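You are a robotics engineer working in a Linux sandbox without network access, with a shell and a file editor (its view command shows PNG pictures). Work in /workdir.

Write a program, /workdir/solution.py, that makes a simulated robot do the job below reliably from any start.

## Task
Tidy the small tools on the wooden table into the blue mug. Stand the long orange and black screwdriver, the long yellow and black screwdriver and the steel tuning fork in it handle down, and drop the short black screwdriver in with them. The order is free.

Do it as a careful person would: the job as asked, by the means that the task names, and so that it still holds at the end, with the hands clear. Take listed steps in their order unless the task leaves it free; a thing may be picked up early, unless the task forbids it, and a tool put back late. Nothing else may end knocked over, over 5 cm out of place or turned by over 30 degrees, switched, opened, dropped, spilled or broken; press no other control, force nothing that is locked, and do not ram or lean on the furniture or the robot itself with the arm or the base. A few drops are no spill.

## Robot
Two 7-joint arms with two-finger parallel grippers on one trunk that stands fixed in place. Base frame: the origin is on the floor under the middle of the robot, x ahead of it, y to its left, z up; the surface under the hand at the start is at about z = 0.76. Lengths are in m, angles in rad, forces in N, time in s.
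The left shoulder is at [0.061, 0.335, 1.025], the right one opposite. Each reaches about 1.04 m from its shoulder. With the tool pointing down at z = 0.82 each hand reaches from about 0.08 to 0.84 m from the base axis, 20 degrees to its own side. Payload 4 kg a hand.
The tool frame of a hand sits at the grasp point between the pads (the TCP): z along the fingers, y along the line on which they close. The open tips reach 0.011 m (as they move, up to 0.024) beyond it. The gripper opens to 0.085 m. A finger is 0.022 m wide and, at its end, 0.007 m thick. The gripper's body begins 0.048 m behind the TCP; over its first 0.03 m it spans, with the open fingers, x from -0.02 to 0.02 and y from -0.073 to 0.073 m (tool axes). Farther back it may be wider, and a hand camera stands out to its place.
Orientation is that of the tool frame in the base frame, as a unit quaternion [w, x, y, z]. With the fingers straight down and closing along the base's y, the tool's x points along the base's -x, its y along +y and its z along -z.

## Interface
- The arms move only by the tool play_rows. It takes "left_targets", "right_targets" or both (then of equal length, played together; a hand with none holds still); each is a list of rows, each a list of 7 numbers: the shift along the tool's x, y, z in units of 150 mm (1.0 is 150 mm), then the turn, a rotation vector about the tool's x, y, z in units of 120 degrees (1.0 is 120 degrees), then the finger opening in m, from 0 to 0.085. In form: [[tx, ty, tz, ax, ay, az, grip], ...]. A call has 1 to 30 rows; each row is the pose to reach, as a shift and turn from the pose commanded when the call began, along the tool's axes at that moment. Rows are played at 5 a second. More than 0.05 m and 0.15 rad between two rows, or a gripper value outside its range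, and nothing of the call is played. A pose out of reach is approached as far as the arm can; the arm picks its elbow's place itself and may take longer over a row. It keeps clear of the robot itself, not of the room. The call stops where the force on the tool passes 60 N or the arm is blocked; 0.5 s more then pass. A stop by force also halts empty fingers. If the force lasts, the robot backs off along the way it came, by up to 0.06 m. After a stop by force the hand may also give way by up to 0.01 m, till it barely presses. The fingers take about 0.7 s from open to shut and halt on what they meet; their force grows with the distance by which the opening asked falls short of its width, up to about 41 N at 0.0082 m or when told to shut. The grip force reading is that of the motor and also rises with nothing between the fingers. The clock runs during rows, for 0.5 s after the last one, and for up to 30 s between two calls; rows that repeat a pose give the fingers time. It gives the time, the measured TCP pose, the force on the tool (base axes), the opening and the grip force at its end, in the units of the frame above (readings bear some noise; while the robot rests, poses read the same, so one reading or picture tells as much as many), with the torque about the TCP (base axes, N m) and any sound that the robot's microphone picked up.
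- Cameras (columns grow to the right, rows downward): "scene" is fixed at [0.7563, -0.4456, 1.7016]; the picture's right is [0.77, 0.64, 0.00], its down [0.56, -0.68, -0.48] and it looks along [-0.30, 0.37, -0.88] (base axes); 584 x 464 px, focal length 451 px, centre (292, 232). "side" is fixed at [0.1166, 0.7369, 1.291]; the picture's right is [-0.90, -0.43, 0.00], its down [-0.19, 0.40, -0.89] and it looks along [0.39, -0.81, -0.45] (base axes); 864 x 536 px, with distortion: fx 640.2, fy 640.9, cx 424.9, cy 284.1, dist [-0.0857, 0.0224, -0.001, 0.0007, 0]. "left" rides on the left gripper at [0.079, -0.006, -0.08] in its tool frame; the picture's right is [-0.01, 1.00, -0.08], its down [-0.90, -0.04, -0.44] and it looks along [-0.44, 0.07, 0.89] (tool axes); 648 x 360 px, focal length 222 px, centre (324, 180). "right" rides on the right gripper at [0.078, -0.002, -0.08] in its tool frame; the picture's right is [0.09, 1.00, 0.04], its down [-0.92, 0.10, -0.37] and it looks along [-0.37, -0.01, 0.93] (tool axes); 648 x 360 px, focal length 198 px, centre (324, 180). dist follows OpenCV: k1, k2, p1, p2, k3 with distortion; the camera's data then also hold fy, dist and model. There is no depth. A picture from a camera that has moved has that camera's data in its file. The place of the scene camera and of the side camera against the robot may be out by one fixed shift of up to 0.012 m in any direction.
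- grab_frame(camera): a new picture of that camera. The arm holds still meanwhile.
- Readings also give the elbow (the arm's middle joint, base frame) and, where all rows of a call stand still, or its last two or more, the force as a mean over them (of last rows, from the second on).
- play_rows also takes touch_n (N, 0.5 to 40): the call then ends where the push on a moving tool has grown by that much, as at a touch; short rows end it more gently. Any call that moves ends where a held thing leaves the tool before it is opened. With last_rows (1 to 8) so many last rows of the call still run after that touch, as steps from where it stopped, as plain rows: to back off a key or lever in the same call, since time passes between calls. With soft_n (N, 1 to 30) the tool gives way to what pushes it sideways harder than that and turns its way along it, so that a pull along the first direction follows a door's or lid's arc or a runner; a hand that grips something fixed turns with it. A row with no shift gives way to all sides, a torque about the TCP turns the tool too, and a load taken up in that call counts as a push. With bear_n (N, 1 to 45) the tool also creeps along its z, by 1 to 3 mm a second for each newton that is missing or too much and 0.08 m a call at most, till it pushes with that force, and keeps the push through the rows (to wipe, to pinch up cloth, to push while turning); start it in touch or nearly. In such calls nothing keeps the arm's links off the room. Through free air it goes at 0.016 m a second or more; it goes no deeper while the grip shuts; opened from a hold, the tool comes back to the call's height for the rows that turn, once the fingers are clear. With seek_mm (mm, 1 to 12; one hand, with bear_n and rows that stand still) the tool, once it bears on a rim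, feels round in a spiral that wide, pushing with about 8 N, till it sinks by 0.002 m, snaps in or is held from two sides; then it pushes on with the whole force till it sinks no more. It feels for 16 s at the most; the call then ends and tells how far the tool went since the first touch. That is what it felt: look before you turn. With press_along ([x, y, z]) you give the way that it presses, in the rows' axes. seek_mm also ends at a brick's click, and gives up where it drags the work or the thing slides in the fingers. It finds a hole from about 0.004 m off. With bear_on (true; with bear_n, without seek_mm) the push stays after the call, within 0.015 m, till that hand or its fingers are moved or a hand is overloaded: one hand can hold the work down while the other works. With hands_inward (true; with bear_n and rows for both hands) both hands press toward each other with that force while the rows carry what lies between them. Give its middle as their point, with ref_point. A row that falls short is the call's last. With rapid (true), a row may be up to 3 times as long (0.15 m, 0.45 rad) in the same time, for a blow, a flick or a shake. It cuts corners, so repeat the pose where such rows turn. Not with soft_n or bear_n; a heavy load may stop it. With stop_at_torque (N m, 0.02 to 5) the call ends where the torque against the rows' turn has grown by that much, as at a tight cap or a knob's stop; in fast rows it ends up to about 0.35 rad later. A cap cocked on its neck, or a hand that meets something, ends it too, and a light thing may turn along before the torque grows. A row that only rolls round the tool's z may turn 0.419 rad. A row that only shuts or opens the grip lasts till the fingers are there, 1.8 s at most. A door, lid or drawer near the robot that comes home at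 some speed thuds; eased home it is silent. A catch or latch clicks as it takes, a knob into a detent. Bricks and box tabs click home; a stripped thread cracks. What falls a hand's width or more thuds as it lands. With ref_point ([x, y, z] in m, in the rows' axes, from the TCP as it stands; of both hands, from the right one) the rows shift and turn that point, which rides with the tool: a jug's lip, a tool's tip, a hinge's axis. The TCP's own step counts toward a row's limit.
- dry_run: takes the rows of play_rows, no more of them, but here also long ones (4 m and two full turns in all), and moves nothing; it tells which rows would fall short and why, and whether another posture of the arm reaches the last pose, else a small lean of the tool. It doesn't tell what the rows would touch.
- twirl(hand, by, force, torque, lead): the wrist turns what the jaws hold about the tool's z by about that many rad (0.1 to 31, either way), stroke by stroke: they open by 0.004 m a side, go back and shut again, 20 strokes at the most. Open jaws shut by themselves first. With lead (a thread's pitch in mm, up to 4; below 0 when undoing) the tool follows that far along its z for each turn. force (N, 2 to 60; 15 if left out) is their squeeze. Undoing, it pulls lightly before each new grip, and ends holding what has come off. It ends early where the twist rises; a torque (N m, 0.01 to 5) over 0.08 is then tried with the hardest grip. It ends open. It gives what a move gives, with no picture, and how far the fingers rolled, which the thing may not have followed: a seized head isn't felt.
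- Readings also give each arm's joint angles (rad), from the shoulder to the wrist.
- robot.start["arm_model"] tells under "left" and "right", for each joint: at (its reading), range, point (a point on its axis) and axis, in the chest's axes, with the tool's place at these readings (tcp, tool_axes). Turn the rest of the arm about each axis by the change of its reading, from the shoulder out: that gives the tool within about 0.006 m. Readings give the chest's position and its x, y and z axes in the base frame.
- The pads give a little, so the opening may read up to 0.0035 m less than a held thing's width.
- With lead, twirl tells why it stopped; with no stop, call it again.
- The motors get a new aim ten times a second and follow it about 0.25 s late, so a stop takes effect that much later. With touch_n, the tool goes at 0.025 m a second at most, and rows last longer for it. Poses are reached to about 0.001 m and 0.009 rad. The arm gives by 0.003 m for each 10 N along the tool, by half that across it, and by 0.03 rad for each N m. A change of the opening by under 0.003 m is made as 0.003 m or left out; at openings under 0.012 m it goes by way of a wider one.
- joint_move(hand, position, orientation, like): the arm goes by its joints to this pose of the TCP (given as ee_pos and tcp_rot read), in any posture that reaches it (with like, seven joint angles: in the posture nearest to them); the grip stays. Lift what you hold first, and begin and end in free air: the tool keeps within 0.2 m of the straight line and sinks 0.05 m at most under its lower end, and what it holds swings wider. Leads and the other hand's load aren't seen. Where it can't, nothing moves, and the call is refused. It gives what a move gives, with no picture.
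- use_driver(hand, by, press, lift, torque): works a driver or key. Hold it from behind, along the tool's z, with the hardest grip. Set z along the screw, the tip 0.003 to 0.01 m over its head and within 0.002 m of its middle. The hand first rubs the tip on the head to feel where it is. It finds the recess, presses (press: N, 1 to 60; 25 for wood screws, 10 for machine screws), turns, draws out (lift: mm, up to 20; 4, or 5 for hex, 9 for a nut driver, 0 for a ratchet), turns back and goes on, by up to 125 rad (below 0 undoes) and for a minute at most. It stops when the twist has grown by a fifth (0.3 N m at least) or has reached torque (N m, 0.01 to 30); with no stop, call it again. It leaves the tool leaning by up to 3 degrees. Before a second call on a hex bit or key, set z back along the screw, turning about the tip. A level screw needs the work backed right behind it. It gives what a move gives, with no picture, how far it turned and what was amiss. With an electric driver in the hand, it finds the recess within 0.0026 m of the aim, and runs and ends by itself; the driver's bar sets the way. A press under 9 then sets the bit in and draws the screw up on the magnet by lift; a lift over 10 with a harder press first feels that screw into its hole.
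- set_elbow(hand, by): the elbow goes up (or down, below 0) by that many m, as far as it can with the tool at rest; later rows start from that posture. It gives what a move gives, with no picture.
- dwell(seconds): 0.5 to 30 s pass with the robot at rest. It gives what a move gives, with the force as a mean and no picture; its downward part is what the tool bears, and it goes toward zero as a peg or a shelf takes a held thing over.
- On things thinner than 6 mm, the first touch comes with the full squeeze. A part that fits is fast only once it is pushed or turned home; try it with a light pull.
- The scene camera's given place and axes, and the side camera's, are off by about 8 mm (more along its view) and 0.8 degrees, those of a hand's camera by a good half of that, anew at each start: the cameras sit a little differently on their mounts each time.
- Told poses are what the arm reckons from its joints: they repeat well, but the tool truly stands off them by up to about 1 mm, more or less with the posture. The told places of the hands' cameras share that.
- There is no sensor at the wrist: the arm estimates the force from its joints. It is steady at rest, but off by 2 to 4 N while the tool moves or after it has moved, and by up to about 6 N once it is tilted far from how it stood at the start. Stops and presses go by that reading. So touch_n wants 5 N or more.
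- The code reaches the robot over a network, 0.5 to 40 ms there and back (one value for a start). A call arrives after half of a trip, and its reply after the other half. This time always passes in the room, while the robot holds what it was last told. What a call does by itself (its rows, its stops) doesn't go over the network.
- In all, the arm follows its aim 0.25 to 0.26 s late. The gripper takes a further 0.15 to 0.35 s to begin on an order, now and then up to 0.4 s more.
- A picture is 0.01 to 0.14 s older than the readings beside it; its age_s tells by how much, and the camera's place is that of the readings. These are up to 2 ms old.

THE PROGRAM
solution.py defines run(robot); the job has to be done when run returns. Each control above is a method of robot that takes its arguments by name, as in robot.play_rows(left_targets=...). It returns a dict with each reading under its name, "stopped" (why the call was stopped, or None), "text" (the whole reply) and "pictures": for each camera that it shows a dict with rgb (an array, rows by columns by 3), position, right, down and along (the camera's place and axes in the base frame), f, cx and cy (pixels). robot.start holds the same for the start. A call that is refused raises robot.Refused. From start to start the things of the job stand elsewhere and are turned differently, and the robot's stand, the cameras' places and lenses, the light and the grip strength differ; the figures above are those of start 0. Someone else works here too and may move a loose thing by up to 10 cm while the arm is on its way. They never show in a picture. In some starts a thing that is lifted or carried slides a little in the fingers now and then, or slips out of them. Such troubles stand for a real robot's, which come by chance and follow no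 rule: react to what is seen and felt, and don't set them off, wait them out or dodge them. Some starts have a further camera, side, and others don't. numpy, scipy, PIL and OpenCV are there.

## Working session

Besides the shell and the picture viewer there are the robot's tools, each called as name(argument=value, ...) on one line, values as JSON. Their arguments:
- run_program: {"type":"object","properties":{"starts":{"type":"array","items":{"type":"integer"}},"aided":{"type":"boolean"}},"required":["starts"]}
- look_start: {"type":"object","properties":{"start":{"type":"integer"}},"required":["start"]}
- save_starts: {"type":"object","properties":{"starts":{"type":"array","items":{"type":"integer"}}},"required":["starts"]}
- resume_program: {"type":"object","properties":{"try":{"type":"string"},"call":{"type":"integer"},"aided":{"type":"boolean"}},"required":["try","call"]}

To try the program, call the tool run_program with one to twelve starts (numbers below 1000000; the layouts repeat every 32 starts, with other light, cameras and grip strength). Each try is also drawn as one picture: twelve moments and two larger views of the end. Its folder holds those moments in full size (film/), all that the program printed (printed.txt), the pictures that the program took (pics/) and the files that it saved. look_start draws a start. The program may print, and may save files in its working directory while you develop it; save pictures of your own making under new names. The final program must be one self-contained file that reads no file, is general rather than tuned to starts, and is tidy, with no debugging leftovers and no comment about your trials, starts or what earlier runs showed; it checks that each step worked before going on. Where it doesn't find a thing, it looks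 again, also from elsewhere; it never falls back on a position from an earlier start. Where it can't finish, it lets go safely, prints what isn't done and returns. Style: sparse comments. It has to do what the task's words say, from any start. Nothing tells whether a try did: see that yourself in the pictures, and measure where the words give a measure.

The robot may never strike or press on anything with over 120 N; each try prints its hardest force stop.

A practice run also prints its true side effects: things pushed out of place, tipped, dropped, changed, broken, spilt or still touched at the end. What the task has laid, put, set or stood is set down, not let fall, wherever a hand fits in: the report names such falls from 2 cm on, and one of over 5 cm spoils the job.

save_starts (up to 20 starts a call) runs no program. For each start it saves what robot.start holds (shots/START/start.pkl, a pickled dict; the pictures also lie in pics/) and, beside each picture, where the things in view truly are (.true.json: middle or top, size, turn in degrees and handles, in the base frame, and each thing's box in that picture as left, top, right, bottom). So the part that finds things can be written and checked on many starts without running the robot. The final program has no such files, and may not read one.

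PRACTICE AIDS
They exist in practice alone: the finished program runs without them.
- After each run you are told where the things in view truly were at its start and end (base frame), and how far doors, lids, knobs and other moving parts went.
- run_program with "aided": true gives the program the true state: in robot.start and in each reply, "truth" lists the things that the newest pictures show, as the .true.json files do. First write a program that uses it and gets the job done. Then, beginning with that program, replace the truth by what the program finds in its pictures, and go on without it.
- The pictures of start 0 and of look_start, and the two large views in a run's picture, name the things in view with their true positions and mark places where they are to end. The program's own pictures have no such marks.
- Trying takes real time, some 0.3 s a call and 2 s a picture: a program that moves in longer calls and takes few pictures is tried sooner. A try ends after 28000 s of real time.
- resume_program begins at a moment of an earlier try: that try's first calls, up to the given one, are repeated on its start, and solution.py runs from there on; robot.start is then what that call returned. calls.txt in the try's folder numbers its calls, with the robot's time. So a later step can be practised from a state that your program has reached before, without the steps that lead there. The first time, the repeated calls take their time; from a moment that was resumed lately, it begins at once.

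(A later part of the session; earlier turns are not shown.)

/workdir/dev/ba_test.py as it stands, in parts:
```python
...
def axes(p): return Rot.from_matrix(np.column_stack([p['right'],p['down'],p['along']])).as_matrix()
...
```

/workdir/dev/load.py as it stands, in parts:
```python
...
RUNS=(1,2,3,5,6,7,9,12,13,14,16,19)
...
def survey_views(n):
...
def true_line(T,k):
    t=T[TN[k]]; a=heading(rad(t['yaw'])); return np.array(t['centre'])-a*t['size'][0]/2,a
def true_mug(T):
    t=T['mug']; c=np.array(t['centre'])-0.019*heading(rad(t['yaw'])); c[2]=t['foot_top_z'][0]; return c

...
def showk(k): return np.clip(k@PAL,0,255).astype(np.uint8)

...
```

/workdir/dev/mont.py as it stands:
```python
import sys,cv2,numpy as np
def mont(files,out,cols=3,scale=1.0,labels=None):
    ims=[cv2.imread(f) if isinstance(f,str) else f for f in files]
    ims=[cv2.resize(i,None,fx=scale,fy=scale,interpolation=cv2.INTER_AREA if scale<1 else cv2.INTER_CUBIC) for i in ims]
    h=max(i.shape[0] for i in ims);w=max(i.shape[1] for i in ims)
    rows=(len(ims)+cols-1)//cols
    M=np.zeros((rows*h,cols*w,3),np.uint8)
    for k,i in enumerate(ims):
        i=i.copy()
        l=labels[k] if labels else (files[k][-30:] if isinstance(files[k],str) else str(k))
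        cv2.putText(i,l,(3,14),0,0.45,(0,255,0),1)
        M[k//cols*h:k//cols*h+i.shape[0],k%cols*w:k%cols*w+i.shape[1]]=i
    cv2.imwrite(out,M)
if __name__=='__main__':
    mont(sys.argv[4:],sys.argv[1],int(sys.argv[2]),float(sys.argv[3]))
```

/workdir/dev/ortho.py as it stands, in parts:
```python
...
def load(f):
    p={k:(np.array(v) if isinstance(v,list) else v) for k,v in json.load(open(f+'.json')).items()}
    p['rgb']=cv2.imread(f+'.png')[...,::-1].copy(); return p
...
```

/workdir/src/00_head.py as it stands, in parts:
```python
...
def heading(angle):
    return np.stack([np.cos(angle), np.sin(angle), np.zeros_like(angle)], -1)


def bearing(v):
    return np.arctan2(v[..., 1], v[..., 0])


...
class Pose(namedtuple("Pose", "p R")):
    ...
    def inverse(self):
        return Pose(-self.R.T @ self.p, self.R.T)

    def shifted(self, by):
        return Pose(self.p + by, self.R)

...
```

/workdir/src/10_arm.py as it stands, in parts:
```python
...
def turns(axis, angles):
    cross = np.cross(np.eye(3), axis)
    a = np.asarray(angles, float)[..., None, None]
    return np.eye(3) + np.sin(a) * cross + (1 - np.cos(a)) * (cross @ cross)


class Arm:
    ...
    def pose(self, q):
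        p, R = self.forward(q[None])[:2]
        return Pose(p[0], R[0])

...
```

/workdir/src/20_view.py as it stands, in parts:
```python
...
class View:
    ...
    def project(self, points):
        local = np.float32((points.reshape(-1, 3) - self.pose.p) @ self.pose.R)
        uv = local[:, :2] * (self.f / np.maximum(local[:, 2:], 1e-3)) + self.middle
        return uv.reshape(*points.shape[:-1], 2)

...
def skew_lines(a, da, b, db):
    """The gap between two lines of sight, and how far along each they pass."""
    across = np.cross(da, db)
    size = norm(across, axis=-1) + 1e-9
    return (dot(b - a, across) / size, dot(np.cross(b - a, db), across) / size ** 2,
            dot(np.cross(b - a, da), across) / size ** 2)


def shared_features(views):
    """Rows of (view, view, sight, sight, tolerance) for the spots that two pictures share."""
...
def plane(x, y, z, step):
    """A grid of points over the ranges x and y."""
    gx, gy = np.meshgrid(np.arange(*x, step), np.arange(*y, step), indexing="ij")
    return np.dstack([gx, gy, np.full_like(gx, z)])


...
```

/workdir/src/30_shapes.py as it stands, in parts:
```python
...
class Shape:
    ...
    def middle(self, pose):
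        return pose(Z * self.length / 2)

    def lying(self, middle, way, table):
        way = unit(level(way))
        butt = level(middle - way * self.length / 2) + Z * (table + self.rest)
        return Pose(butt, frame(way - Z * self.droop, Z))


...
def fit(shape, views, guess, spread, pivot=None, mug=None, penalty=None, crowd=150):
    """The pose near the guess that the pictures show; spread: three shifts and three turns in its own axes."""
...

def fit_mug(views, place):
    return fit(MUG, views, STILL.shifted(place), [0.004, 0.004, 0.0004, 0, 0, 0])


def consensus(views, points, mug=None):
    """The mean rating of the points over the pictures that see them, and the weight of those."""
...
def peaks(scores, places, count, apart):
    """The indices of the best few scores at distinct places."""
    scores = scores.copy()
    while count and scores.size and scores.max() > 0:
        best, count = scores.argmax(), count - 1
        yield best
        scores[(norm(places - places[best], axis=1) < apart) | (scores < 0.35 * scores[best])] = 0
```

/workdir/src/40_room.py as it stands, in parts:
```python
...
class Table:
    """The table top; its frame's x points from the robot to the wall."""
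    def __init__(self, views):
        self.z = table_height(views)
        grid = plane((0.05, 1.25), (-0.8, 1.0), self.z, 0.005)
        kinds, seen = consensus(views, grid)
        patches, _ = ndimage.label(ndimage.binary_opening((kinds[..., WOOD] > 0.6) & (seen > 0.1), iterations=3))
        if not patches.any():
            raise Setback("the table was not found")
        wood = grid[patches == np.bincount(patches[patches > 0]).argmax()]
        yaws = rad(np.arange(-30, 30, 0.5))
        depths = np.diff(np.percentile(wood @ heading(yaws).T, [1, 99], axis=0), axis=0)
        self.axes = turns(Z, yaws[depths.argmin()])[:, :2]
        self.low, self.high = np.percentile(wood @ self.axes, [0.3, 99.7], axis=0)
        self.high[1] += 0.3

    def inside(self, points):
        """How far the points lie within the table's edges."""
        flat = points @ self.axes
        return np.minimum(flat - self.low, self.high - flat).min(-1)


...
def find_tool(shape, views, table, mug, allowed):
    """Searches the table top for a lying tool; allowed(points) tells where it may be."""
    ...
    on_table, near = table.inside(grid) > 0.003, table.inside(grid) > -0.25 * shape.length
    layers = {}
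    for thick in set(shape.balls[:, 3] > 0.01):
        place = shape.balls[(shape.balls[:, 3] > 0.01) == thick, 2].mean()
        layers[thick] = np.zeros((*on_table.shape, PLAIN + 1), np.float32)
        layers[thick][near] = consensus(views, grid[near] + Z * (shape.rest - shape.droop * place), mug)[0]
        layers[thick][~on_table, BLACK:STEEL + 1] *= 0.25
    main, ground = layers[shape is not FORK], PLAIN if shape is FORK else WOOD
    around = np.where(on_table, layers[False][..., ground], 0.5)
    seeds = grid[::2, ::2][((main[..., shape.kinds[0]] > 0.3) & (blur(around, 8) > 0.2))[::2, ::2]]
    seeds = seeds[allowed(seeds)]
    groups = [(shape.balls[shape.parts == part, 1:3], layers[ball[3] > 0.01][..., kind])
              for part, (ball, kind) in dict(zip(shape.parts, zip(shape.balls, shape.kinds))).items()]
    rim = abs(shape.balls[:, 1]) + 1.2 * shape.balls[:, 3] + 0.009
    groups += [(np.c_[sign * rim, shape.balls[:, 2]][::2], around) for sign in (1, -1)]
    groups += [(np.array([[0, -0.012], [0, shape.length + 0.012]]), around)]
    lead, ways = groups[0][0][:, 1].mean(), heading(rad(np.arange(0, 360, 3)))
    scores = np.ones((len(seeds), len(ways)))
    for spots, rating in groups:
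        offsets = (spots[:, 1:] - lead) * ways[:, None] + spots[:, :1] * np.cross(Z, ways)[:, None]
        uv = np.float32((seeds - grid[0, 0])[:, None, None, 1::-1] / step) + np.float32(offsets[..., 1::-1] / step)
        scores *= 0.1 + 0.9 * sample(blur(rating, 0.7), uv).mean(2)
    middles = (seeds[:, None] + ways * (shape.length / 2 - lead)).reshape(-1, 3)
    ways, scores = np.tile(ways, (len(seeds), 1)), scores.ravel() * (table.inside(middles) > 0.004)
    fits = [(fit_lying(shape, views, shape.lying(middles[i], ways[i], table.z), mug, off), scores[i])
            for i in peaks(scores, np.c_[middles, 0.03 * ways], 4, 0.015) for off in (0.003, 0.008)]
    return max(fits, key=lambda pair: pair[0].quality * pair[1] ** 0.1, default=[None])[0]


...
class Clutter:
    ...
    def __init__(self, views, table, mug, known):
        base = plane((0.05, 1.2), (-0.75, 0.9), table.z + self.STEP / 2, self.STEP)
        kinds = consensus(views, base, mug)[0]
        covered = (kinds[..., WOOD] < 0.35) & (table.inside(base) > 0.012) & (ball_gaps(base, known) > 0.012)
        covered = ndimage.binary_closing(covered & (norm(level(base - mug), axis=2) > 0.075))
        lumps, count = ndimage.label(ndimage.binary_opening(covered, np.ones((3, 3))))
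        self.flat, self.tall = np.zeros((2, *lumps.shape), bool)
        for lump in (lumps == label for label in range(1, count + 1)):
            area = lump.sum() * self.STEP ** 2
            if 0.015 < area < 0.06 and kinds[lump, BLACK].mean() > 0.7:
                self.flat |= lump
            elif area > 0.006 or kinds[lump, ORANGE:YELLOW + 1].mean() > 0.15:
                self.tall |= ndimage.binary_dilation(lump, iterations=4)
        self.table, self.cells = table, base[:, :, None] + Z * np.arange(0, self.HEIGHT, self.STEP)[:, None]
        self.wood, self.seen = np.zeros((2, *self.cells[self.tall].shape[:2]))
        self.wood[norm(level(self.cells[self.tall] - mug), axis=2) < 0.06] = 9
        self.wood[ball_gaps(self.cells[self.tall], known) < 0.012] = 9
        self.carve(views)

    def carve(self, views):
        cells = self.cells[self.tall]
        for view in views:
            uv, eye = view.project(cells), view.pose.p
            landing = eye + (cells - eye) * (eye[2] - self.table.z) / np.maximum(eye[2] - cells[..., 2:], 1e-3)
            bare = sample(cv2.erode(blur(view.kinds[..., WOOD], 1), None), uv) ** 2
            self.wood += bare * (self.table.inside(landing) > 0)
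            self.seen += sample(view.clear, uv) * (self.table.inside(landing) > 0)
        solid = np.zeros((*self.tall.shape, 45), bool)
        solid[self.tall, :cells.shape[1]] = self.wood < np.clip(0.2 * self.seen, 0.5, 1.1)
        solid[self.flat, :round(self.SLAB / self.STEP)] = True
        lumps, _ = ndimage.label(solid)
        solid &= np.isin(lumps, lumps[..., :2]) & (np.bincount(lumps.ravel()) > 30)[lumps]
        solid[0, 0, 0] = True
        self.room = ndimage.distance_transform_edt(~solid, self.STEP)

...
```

View /tmp/m.png

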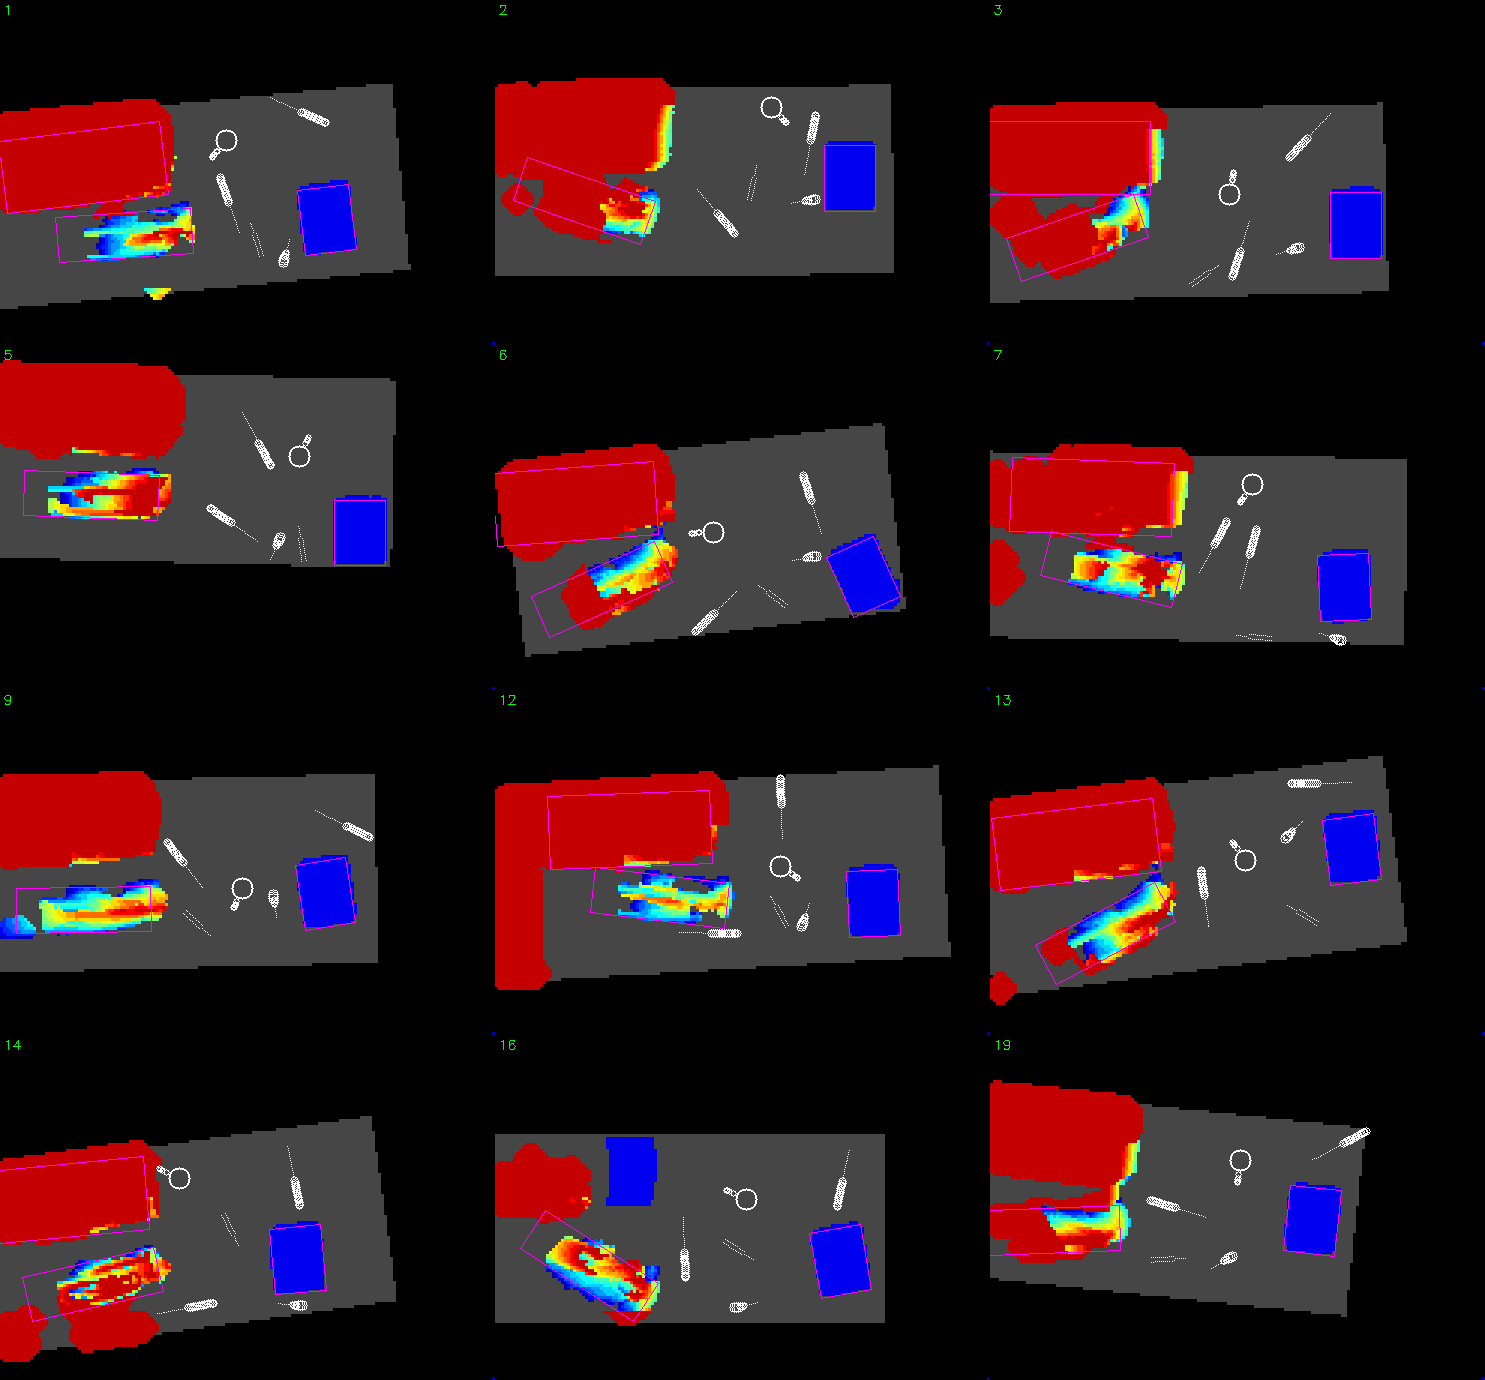

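```bash
cd /workdir && cat > /tmp/t.py <<'E'
exec(open('/workdir/dev/load.py').read())
ims=[]
V,T,st=survey_views(16)
P=np.array([[.75,.5,.9]])
for v in V:
    if v.at(v.clear,P)[0]>.5:
        print(v.camera,v.at(v.kinds,P),v.at(v.rgb,P))
        if v.at(v.kinds,P)[0,0]>.1 or v is V[6]: ims+=[v.rgb[...,::-1],showk(v.kinds[...,:6])]
V,T,st=survey_views(14)
ims+=[V[3].rgb[...,::-1],showk(V[3].kinds[...,:6])]
mont(ims,'/tmp/m.png',2,1)
E
python3 /tmp/t.py
```

```text
right [[0.435 0.    0.    0.    0.    0.    1.   ]] [[55 38 22]]
right [[1. 0. 0. 0. 0. 0. 1.]] [[71 53 33]]
```

View /tmp/m.png

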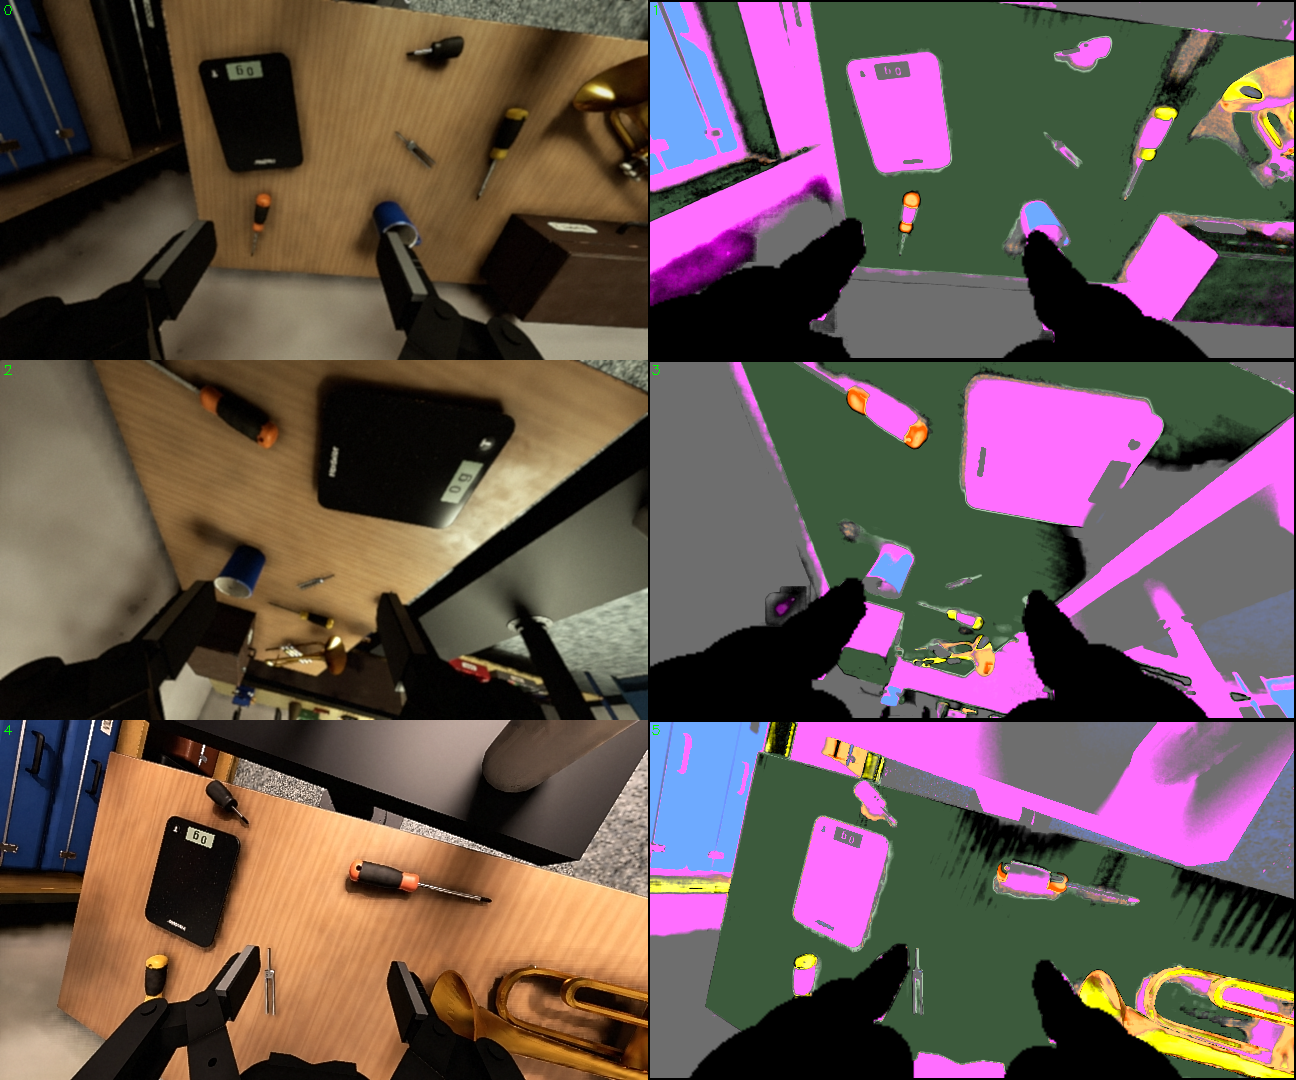

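```bash
cd /workdir && python3 - <<'E'
f='/workdir/src/40_room.py'; s=open(f).read()
a=s.index("        wood = grid[patches"); b=s.index("    def inside")
s=s[:a]+'''        top = patches == np.bincount(patches[patches > 0]).argmax()
        rise = np.gradient(kinds[..., WOOD], axis=0) * (ndimage.binary_dilation(top, iterations=8) & (seen > 0.1))
        options = []
        for yaw in rad(np.arange(-25, 25, 0.25)):
            depth = grid @ heading(yaw)
            profile, marks = np.histogram(depth, 700, (0, 1.4), weights=rise)
            profile = ndimage.gaussian_filter1d(profile, 2)
            front, back = (profile * (abs(marks[1:] - edge) < 0.05) for edge in np.percentile(depth[top], [0.5, 99.5]))
            options.append((front.max() - back.min(), yaw, marks[front.argmax()], marks[back.argmin()]))
        _, yaw, near, far = max(options)
        self.axes = turns(Z, yaw)[:, :2]
        right, left = np.percentile(grid[top] @ self.axes[:, 1], [0.3, 99.7])
        self.low, self.high = np.array([near, right]), np.array([far, left + 0.3])

'''+s[b:]
a=s.index("        self.flat, self.tall = np.zeros"); b=s.index("        self.table, self.cells")
s=s[:a]+'''        self.flat, self.tall, self.block = np.zeros((3, *lumps.shape), bool)
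        for lump in (lumps == label for label in range(1, count + 1)):
            area = lump.sum() * self.STEP ** 2
            corner = lump & (base @ table.axes[:, 0] > table.high[0] - 0.26) & (base[..., 1] > 0.1)
            if corner.sum() * self.STEP ** 2 > 0.012:
                # Little is seen behind and beyond a box at the wall, so that counts as taken.
                self.block |= ndimage.binary_erosion(corner, iterations=4).cumsum(0).cumsum(1) > 0
                self.tall |= ndimage.binary_dilation(self.block, iterations=8)
            elif 0.015 < area < 0.06 and kinds[lump, BLACK].mean() > 0.7:
                self.flat |= lump
                continue
            if area > 0.01 or kinds[lump, YELLOW].mean() > 0.15:
                self.tall |= ndimage.binary_dilation(lump, iterations=4)
'''+s[b:]
s=s.replace("""        solid[self.flat,""","""        solid[self.block, :cells.shape[1]] = True
        solid[self.flat,""")
open(f,'w').write(s)
E
python3 dev/t_find.py | cut -c1-175
```

```text
1 [ 0.242 -0.51 ] [0.632 1.574] mug [-1.5  1.   0.6] 0.95 -1 | o [-0.5 -1.1] -0.6 0.84 | y [-0.6 -1. ] -0.3 0.83 | s [-0.1  0.9] -0.2 0.94 | f [0.4 0.7] 0.3 0.79 14.6 0.4
2 [ 0.276 -0.428] [0.634 1.479] mug [-1.1 -0.5  0.7] 0.97 -1 | o [-0.8 -2.4] -0.5 0.77 | y [-0.2 -0.2] -0.4 0.79 | s [-0.6  1.1] -1.3 0.8 | f [-0.7 -0.1] -0.2 0.8 11.0 0.4
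3 [ 0.208 -0.423] [0.634 1.367] mug [0.6 0.5 0.4] 0.92 -2 | o [ 1.  -1.9] 0.2 0.79 | y [ 0.3 -1.1] -0.0 0.81 | s [-1.2  1.8] -0.6 0.82 | f [-0.5  0.4] -0.1 0.73 11.4 0.4
5 [ 0.454 -0.365] [0.632 1.676] mug [0.9 1.6 1.4] 0.92 4 | o [ 1.6 -2.8] -0.1 0.73 | y [-3.8 -1.4] -1.0 0.82 | s [1.4 2.2] 0.1 0.87 | f [ 0.6 -0.1] -0.3 0.75 11.8 0.2
6 [ 0.246 -0.477] [0.632 1.263] mug [-1.   0.5  1.1] 0.91 2 | o [ 0.3 -1.5] -0.6 0.74 | y [0.6 2.1] 0.1 0.78 | s [-0.5  0.7] -0.6 0.84 | f [-0.7  1.1] -0.2 0.72 11.9 0.3
7 [ 0.2   -0.468] [0.63  1.526] mug [-2.1 -0.7  0.6] 0.9 2 | o [-2.3 -2.3] -0.4 0.74 | y [-1.5  0.1] -0.4 0.87 | s [-1.   0.7] -2.0 0.82 | f [-1.4  1.7] 0.1 0.65 11.6 0.4
9 [ 0.272 -0.362] [0.636 1.55 ] mug [-0.5 -0.6 -0.2] 0.87 0 | o [-0.6 -1.7] 0.2 0.78 | y [ 1.  -1.1] -0.2 0.82 | s [-0.5  0.9] -0.4 0.82 | f [ 1.1 -0. ] 0.1 0.68 11.7 0.4
12 [ 0.278 -0.623] [0.632 1.685] mug [-1.2 -0.7 -0.4] 0.83 -2 | o [ 0.5 -2. ] 0.1 0.67 | y [ 0.8 -0.7] -0.2 0.76 | s [-1.4  0.8] -1.1 0.91 | f [1.2 0.7] 0.2 0.75 13.5 0.4
13 [ 0.282 -0.528] [0.634 1.385] mug [1.2 1.4 1. ] 0.96 2 | o [ 0.2 -2.3] -0.2 0.79 | y [-0.1 -1.4] -0.2 0.79 | s [-0.4  1.2] -0.5 0.89 | f [-0.2  0.1] 0.1 0.77 12.6 0.3
14 [ 0.238 -0.438] [0.636 1.666] mug [0.6 1.4 0.7] 0.97 -5 | o [ 0.5 -1. ] -0.0 0.73 | y [-1.  -0.6] -0.7 0.81 | s [24.6  1.8] 15.0 0.49 | f [0.1 0.3] 0.7 0.7 11.2 0.3
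16 [ 0.24  -0.403] [0.632 1.427] mug [-0.5  2.2  0.5] 0.86 -2 | o [ 0.3 -2.1] -0.1 0.74 | y [ 1.1 -0.6] 0.2 0.8 | s [-0.6  1. ] -0.0 0.77 | f [ 0.6 -0.3] 0.4 0.72 11.3 0.3
19 [ 0.282 -0.255] [0.636 1.417] mug [-1.2 -0.7  1.3] 0.91 -2 | o [-1.8 -2.2] -1.0 0.75 | y [-1.8  0.3] 0.1 0.74 | s [-0.3  1.2] -1.1 0.82 | f [-0.3  1.1] 0.1 0.71 10.3 0.3
```

```bash
cd /workdir && python3 -c "
import cv2;i=cv2.imread('/tmp/m.png');cv2.imwrite('/tmp/m.png',cv2.resize(i,None,fx=.7,fy=.7,interpolation=cv2.INTER_AREA))"; cat > /tmp/t.py <<'E'
exec(open('/workdir/dev/load.py').read())
for n in RUNS:
    V,T,st=survey_views(n); tb=Table(V); M=shared_features(V); i,j=M[:,:2].T.astype(int)
    p=np.array([v.pose.p for v in V]); R=np.array([v.pose.R for v in V]); da=dot(R[i],M[:,None,2:5]); db=dot(R[j],M[:,None,5:8])
    g,t1,t2=skew_lines(p[i],da,p[j],db); ok=(abs(g/M[:,8])<1.5)&(dot(da,db)<.98); P=(p[i]+da*t1[:,None])[ok]
    F=P@tb.axes; m=(P[:,2]>.35)&(F[:,1]<tb.low[1]-.03)
    print(n,round(np.degrees(bearing(tb.axes[:,0]))),tb.low,m.sum(),np.sort(F[m,1]-tb.low[1])[::-1][[0,1,2,4,8,15]] if m.sum()>15 else F[m,1]-tb.low[1], 'xrange',np.percentile(F[m,0]-tb.low[0],[2,98]) if m.any() else 0)
E
python3 /tmp/t.py
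```

```text
1 6 [ 0.242 -0.51 ] 24 [-0.218 -0.381 -0.437 -0.452 -0.459 -0.469] xrange [-0.58   0.255]
2 0 [ 0.276 -0.428] 58 [-0.058 -0.104 -0.258 -0.362 -0.446 -0.453] xrange [-0.249  0.41 ]
3 0 [ 0.208 -0.423] 27 [-0.251 -0.333 -0.35  -0.372 -0.377 -0.465] xrange [-0.134  0.437]
5 -4 [ 0.454 -0.365] 19 [-0.355 -0.43  -0.438 -0.454 -0.465 -0.485] xrange [-0.239  0.103]
6 4 [ 0.246 -0.477] 37 [-0.231 -0.357 -0.358 -0.367 -0.444 -0.45 ] xrange [-0.443  0.413]
7 -2 [ 0.2   -0.468] 24 [-0.059 -0.445 -0.451 -0.451 -0.455 -0.458] xrange [-0.406  0.386]
9 0 [ 0.272 -0.362] 52 [-0.049 -0.061 -0.103 -0.346 -0.377 -0.454] xrange [-0.405  0.436]
12 2 [ 0.278 -0.623] 0 [] xrange 0
13 6 [ 0.282 -0.528] 20 [-0.126 -0.366 -0.368 -0.41  -0.439 -0.455] xrange [-0.452  0.396]
14 5 [ 0.238 -0.438] 26 [-0.102 -0.153 -0.354 -0.392 -0.445 -0.453] xrange [-0.459  0.406]
16 -1 [ 0.24  -0.403] 47 [-0.302 -0.342 -0.365 -0.43  -0.447 -0.45 ] xrange [-0.299  0.401]
19 -7 [ 0.282 -0.255] 31 [-0.032 -0.041 -0.338 -0.373 -0.443 -0.455] xrange [-0.179  0.465]
```

View /tmp/m.png

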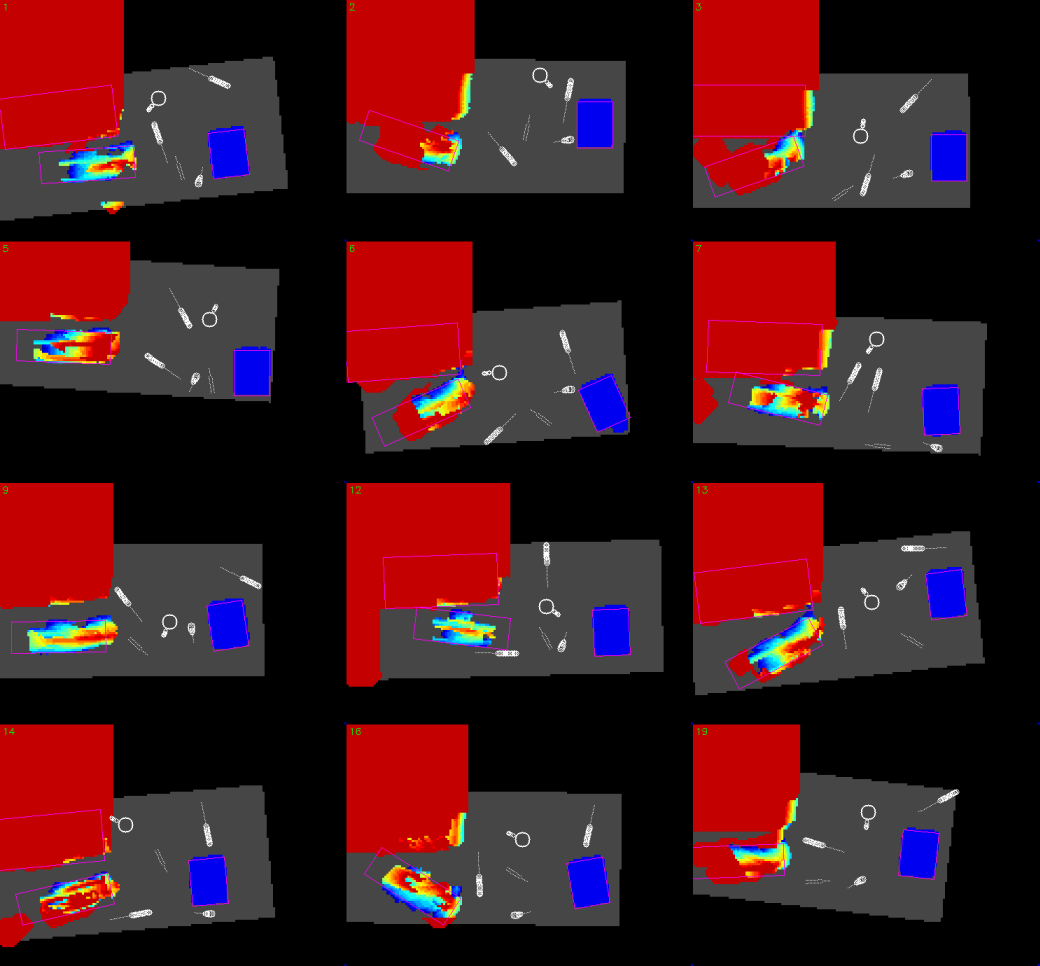

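```bash
cd /workdir && cat > /tmp/t.py <<'E'
exec(open('/workdir/dev/load.py').read())
V,T,st=survey_views(14); tb=Table(V); m=true_mug(T); p,a=true_line(T,'short'); g=STUBBY.lying(p+a*.047,a,tb.z)
_f=fit_lying
def fit_lying(sh,V,gs,mug,off):
    f=_f(sh,V,gs,mug,off); print(g.inverse()(gs.p),np.degrees(bearing(gs.z)).round(),off,g.inverse()(f.pose.p),f.quality); return f
find_tool(STUBBY,V,tb,m,lambda q:norm(q-p,axis=1)<.1)
print(tb.inside(STUBBY.middle(g)))
G=plane((p[0]-.06,p[0]+.1),(p[1]-.05,p[1]+.12),tb.z+.015,.0005); k,s=consensus(V,G)
ims=[np.uint8(np.dstack([k[...,c]*255]*3)) for c in (WOOD,BLACK,STEEL)]
for i in ims: i[abs(tb.inside(G))<.0003]=(0,255,0)
mont(ims,'/tmp/m.png',3,1)
E
python3 /tmp/t.py
```

```text
[-0.     0.019 -0.003] 81.0 0.003 [-0.     0.025  0.002] 0.49228107662754567
[-0.     0.019 -0.003] 81.0 0.008 [-0.     0.025  0.002] 0.4916729427485313
[ 0.006 -0.009  0.06 ] -66.0 0.003 [ 0.004 -0.011  0.045] 0.2589445839075805
[ 0.006 -0.009  0.06 ] -66.0 0.008 [ 0.003 -0.013  0.038] 0.26041293352694733
[-0.    -0.015 -0.   ] 57.0 0.003 [-0.    -0.001  0.001] 0.8164859531501709
[-0.    -0.015 -0.   ] 57.0 0.008 [-0.    -0.     0.001] 0.8169105822671331
[0.001 0.033 0.012] 117.0 0.003 [0.001 0.031 0.014] 0.337636578523383
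[0.001 0.033 0.012] 117.0 0.008 [0.001 0.034 0.019] 0.3406428636863193
0.03898489197043001
```

View /tmp/m.png

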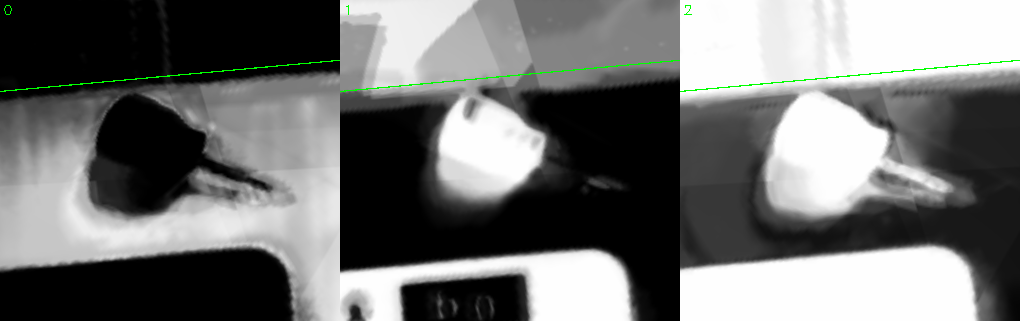

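```bash
cd /workdir && python3 - <<'E'
f='/workdir/src/40_room.py'; s=open(f).read()
s=s.replace("""table.z), mug, off), scores[i])
            for i in peaks(scores, np.c_[middles, 0.03 * ways], 4, 0.015) for off in (0.003, 0.008)]""","""table.z), mug), scores[i])
            for i in peaks(scores, np.c_[middles, 0.03 * ways], 4, 0.02)]""")
s=s.replace("around = np.where(on_table,","around = np.where(table.inside(grid) > 0.012,")
s=s.replace("""                self.tall |= ndimage.binary_dilation(lump, iterations=4)
""","""                brass = ndimage.binary_dilation(lump, iterations=14) & (raised[..., ORANGE:YELLOW + 1].sum(2) > 0.4)
                self.tall |= ndimage.binary_dilation(lump | brass & (raised[..., WOOD] < 0.2), iterations=4)
""").replace("kinds = consensus(views, base, mug)[0]","kinds, raised = (consensus(views, base + Z * z, mug)[0] for z in (0, 0.055))")
open(f,'w').write(s)
f='/workdir/src/30_shapes.py'; s=open(f).read()
a=s.index("def fit_lying"); b=s.index("def fit_mug")
s=s[:a]+'''def best_of(fits):
    return max(fits, key=lambda found: found.quality)


def fit_lying(shape, views, guess, mug):
    spread = [0.0004, 0.005, 0.005, 0.012 / shape.length, 0.003, 0]
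    first = fit(shape, views, guess, spread, mug=mug)
    # A tool's shadow looks much like the tool, so try to both sides as well.
    sides = [first.pose.shifted(first.pose.R[:, 1] * sign * 0.014) for sign in (1, -1)]
    return best_of([first] + [fit(shape, views, side, spread, mug=mug) for side in sides if first.quality < 0.7])


'''+s[b:]
open(f,'w').write(s)
E
python3 dev/t_find.py | cut -c30-175 & python3 - <<'E'
exec(open('/workdir/dev/load.py').read())
V,T,st=survey_views(16); v=V[0]; v2=V[12]
im=cv2.resize(v.rgb[...,::-1],None,fx=1,fy=1); ims=[]
for v in (V[0],V[10],V[11],V[13]):
    im=(255*(v.rgb[...,::-1]/255)**.5).astype(np.uint8).copy()
    for x in(-.1,-.05,0):
        for u in v.project(np.array([[x,0,z] for z in np.arange(.74,1.6,.03)])): 
            if abs(u).max()<3000: cv2.circle(im,tuple(int(a) for a in u),1,(0,255,0) if x else (0,0,255),-1)
    ims.append(im)
mont(ims,'/tmp/m2.png',2,.8)
E
wait
```

```text
4] mug [-1.5  1.   0.6] 0.95 -1 | o [-0.6 -1.1] -0.7 0.84 | y [-0.6 -1. ] -0.2 0.83 | s [-0.2  0.9] -0.3 0.94 | f [0.3 0.7] 0.3 0.79 13.2 0.4
9] mug [-1.2 -0.5  0.7] 0.97 -1 | o [-0.7 -2.3] -0.5 0.77 | y [-0.2 -0.2] -0.4 0.79 | s [-0.7  1. ] -1.3 0.8 | f [-0.8 -0.1] -0.3 0.8 9.5 0.4
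7] mug [0.6 0.5 0.4] 0.92 -2 | o [ 1. -2.] 0.2 0.79 | y [ 0.3 -1.1] -0.0 0.81 | s [-1.1  1.8] -0.6 0.82 | f [-0.5  0.4] -0.1 0.73 11.5 0.4
6] mug [0.9 1.6 1.4] 0.92 4 | o [ 1.7 -2.7] -0.0 0.73 | y [-3.7 -1.2] -1.0 0.82 | s [1.4 2.2] 0.1 0.87 | f [ 0.6 -0.2] -0.3 0.75 10.8 0.3
3] mug [-1.   0.5  1.1] 0.91 2 | o [ 0.3 -1.5] -0.6 0.74 | y [0.6 2.2] 0.1 0.78 | s [-0.5  0.8] -0.6 0.84 | f [-0.4  1.2] -0.1 0.72 11.0 0.4
6] mug [-2.  -0.7  0.5] 0.9 2 | o [-2.3 -2.2] -0.4 0.74 | y [-1.6  0.1] -0.4 0.87 | s [-1.3  1. ] -2.4 0.8 | f [-1.5  1.6] 0.1 0.65 13.2 0.4
 ] mug [-0.5 -0.6 -0.2] 0.87 0 | o [-0.6 -1.7] 0.2 0.78 | y [ 1.  -1.1] -0.2 0.82 | s [-0.5  0.8] -0.3 0.82 | f [ 1.  -0.2] 0.1 0.68 12.1 0.4
85] mug [-1.2 -0.7 -0.4] 0.83 -2 | o [ 0.7 -1.8] 0.1 0.68 | y [ 0.8 -0.7] -0.2 0.76 | s [-1.4  0.8] -1.1 0.91 | f [1.1 0.8] 0.1 0.74 13.7 0.6
85] mug [1.2 1.4 1. ] 0.96 2 | o [ 0.1 -2.3] -0.2 0.79 | y [-0.2 -1.4] -0.2 0.79 | s [-0.4  1.2] -0.6 0.89 | f [-0.2  0.1] 0.1 0.77 12.6 0.5
66] mug [0.6 1.5 0.7] 0.97 -5 | o [ 0.5 -1. ] -0.1 0.73 | y [-0.9 -0.6] -0.8 0.81 | s [24.6  1.9] 15.0 0.49 | f [0.1 0.3] 0.7 0.7 11.9 0.4
27] mug [-0.5  2.1  0.5] 0.86 -2 | o [ 0.3 -2.2] -0.1 0.74 | y [ 1.1 -0.6] 0.1 0.8 | s [-0.8  1.2] -0.2 0.77 | f [ 0.6 -0.3] 0.4 0.72 10.8 0.4
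17] mug [-1.1 -0.6  1.3] 0.91 -2 | o [-1.7 -2.2] -1.0 0.75 | y [-1.8  0.3] 0.1 0.74 | s [-0.3  1.1] -1.2 0.82 | f [-0.1  1.4] 0.2 0.72 11.1 0.4
```

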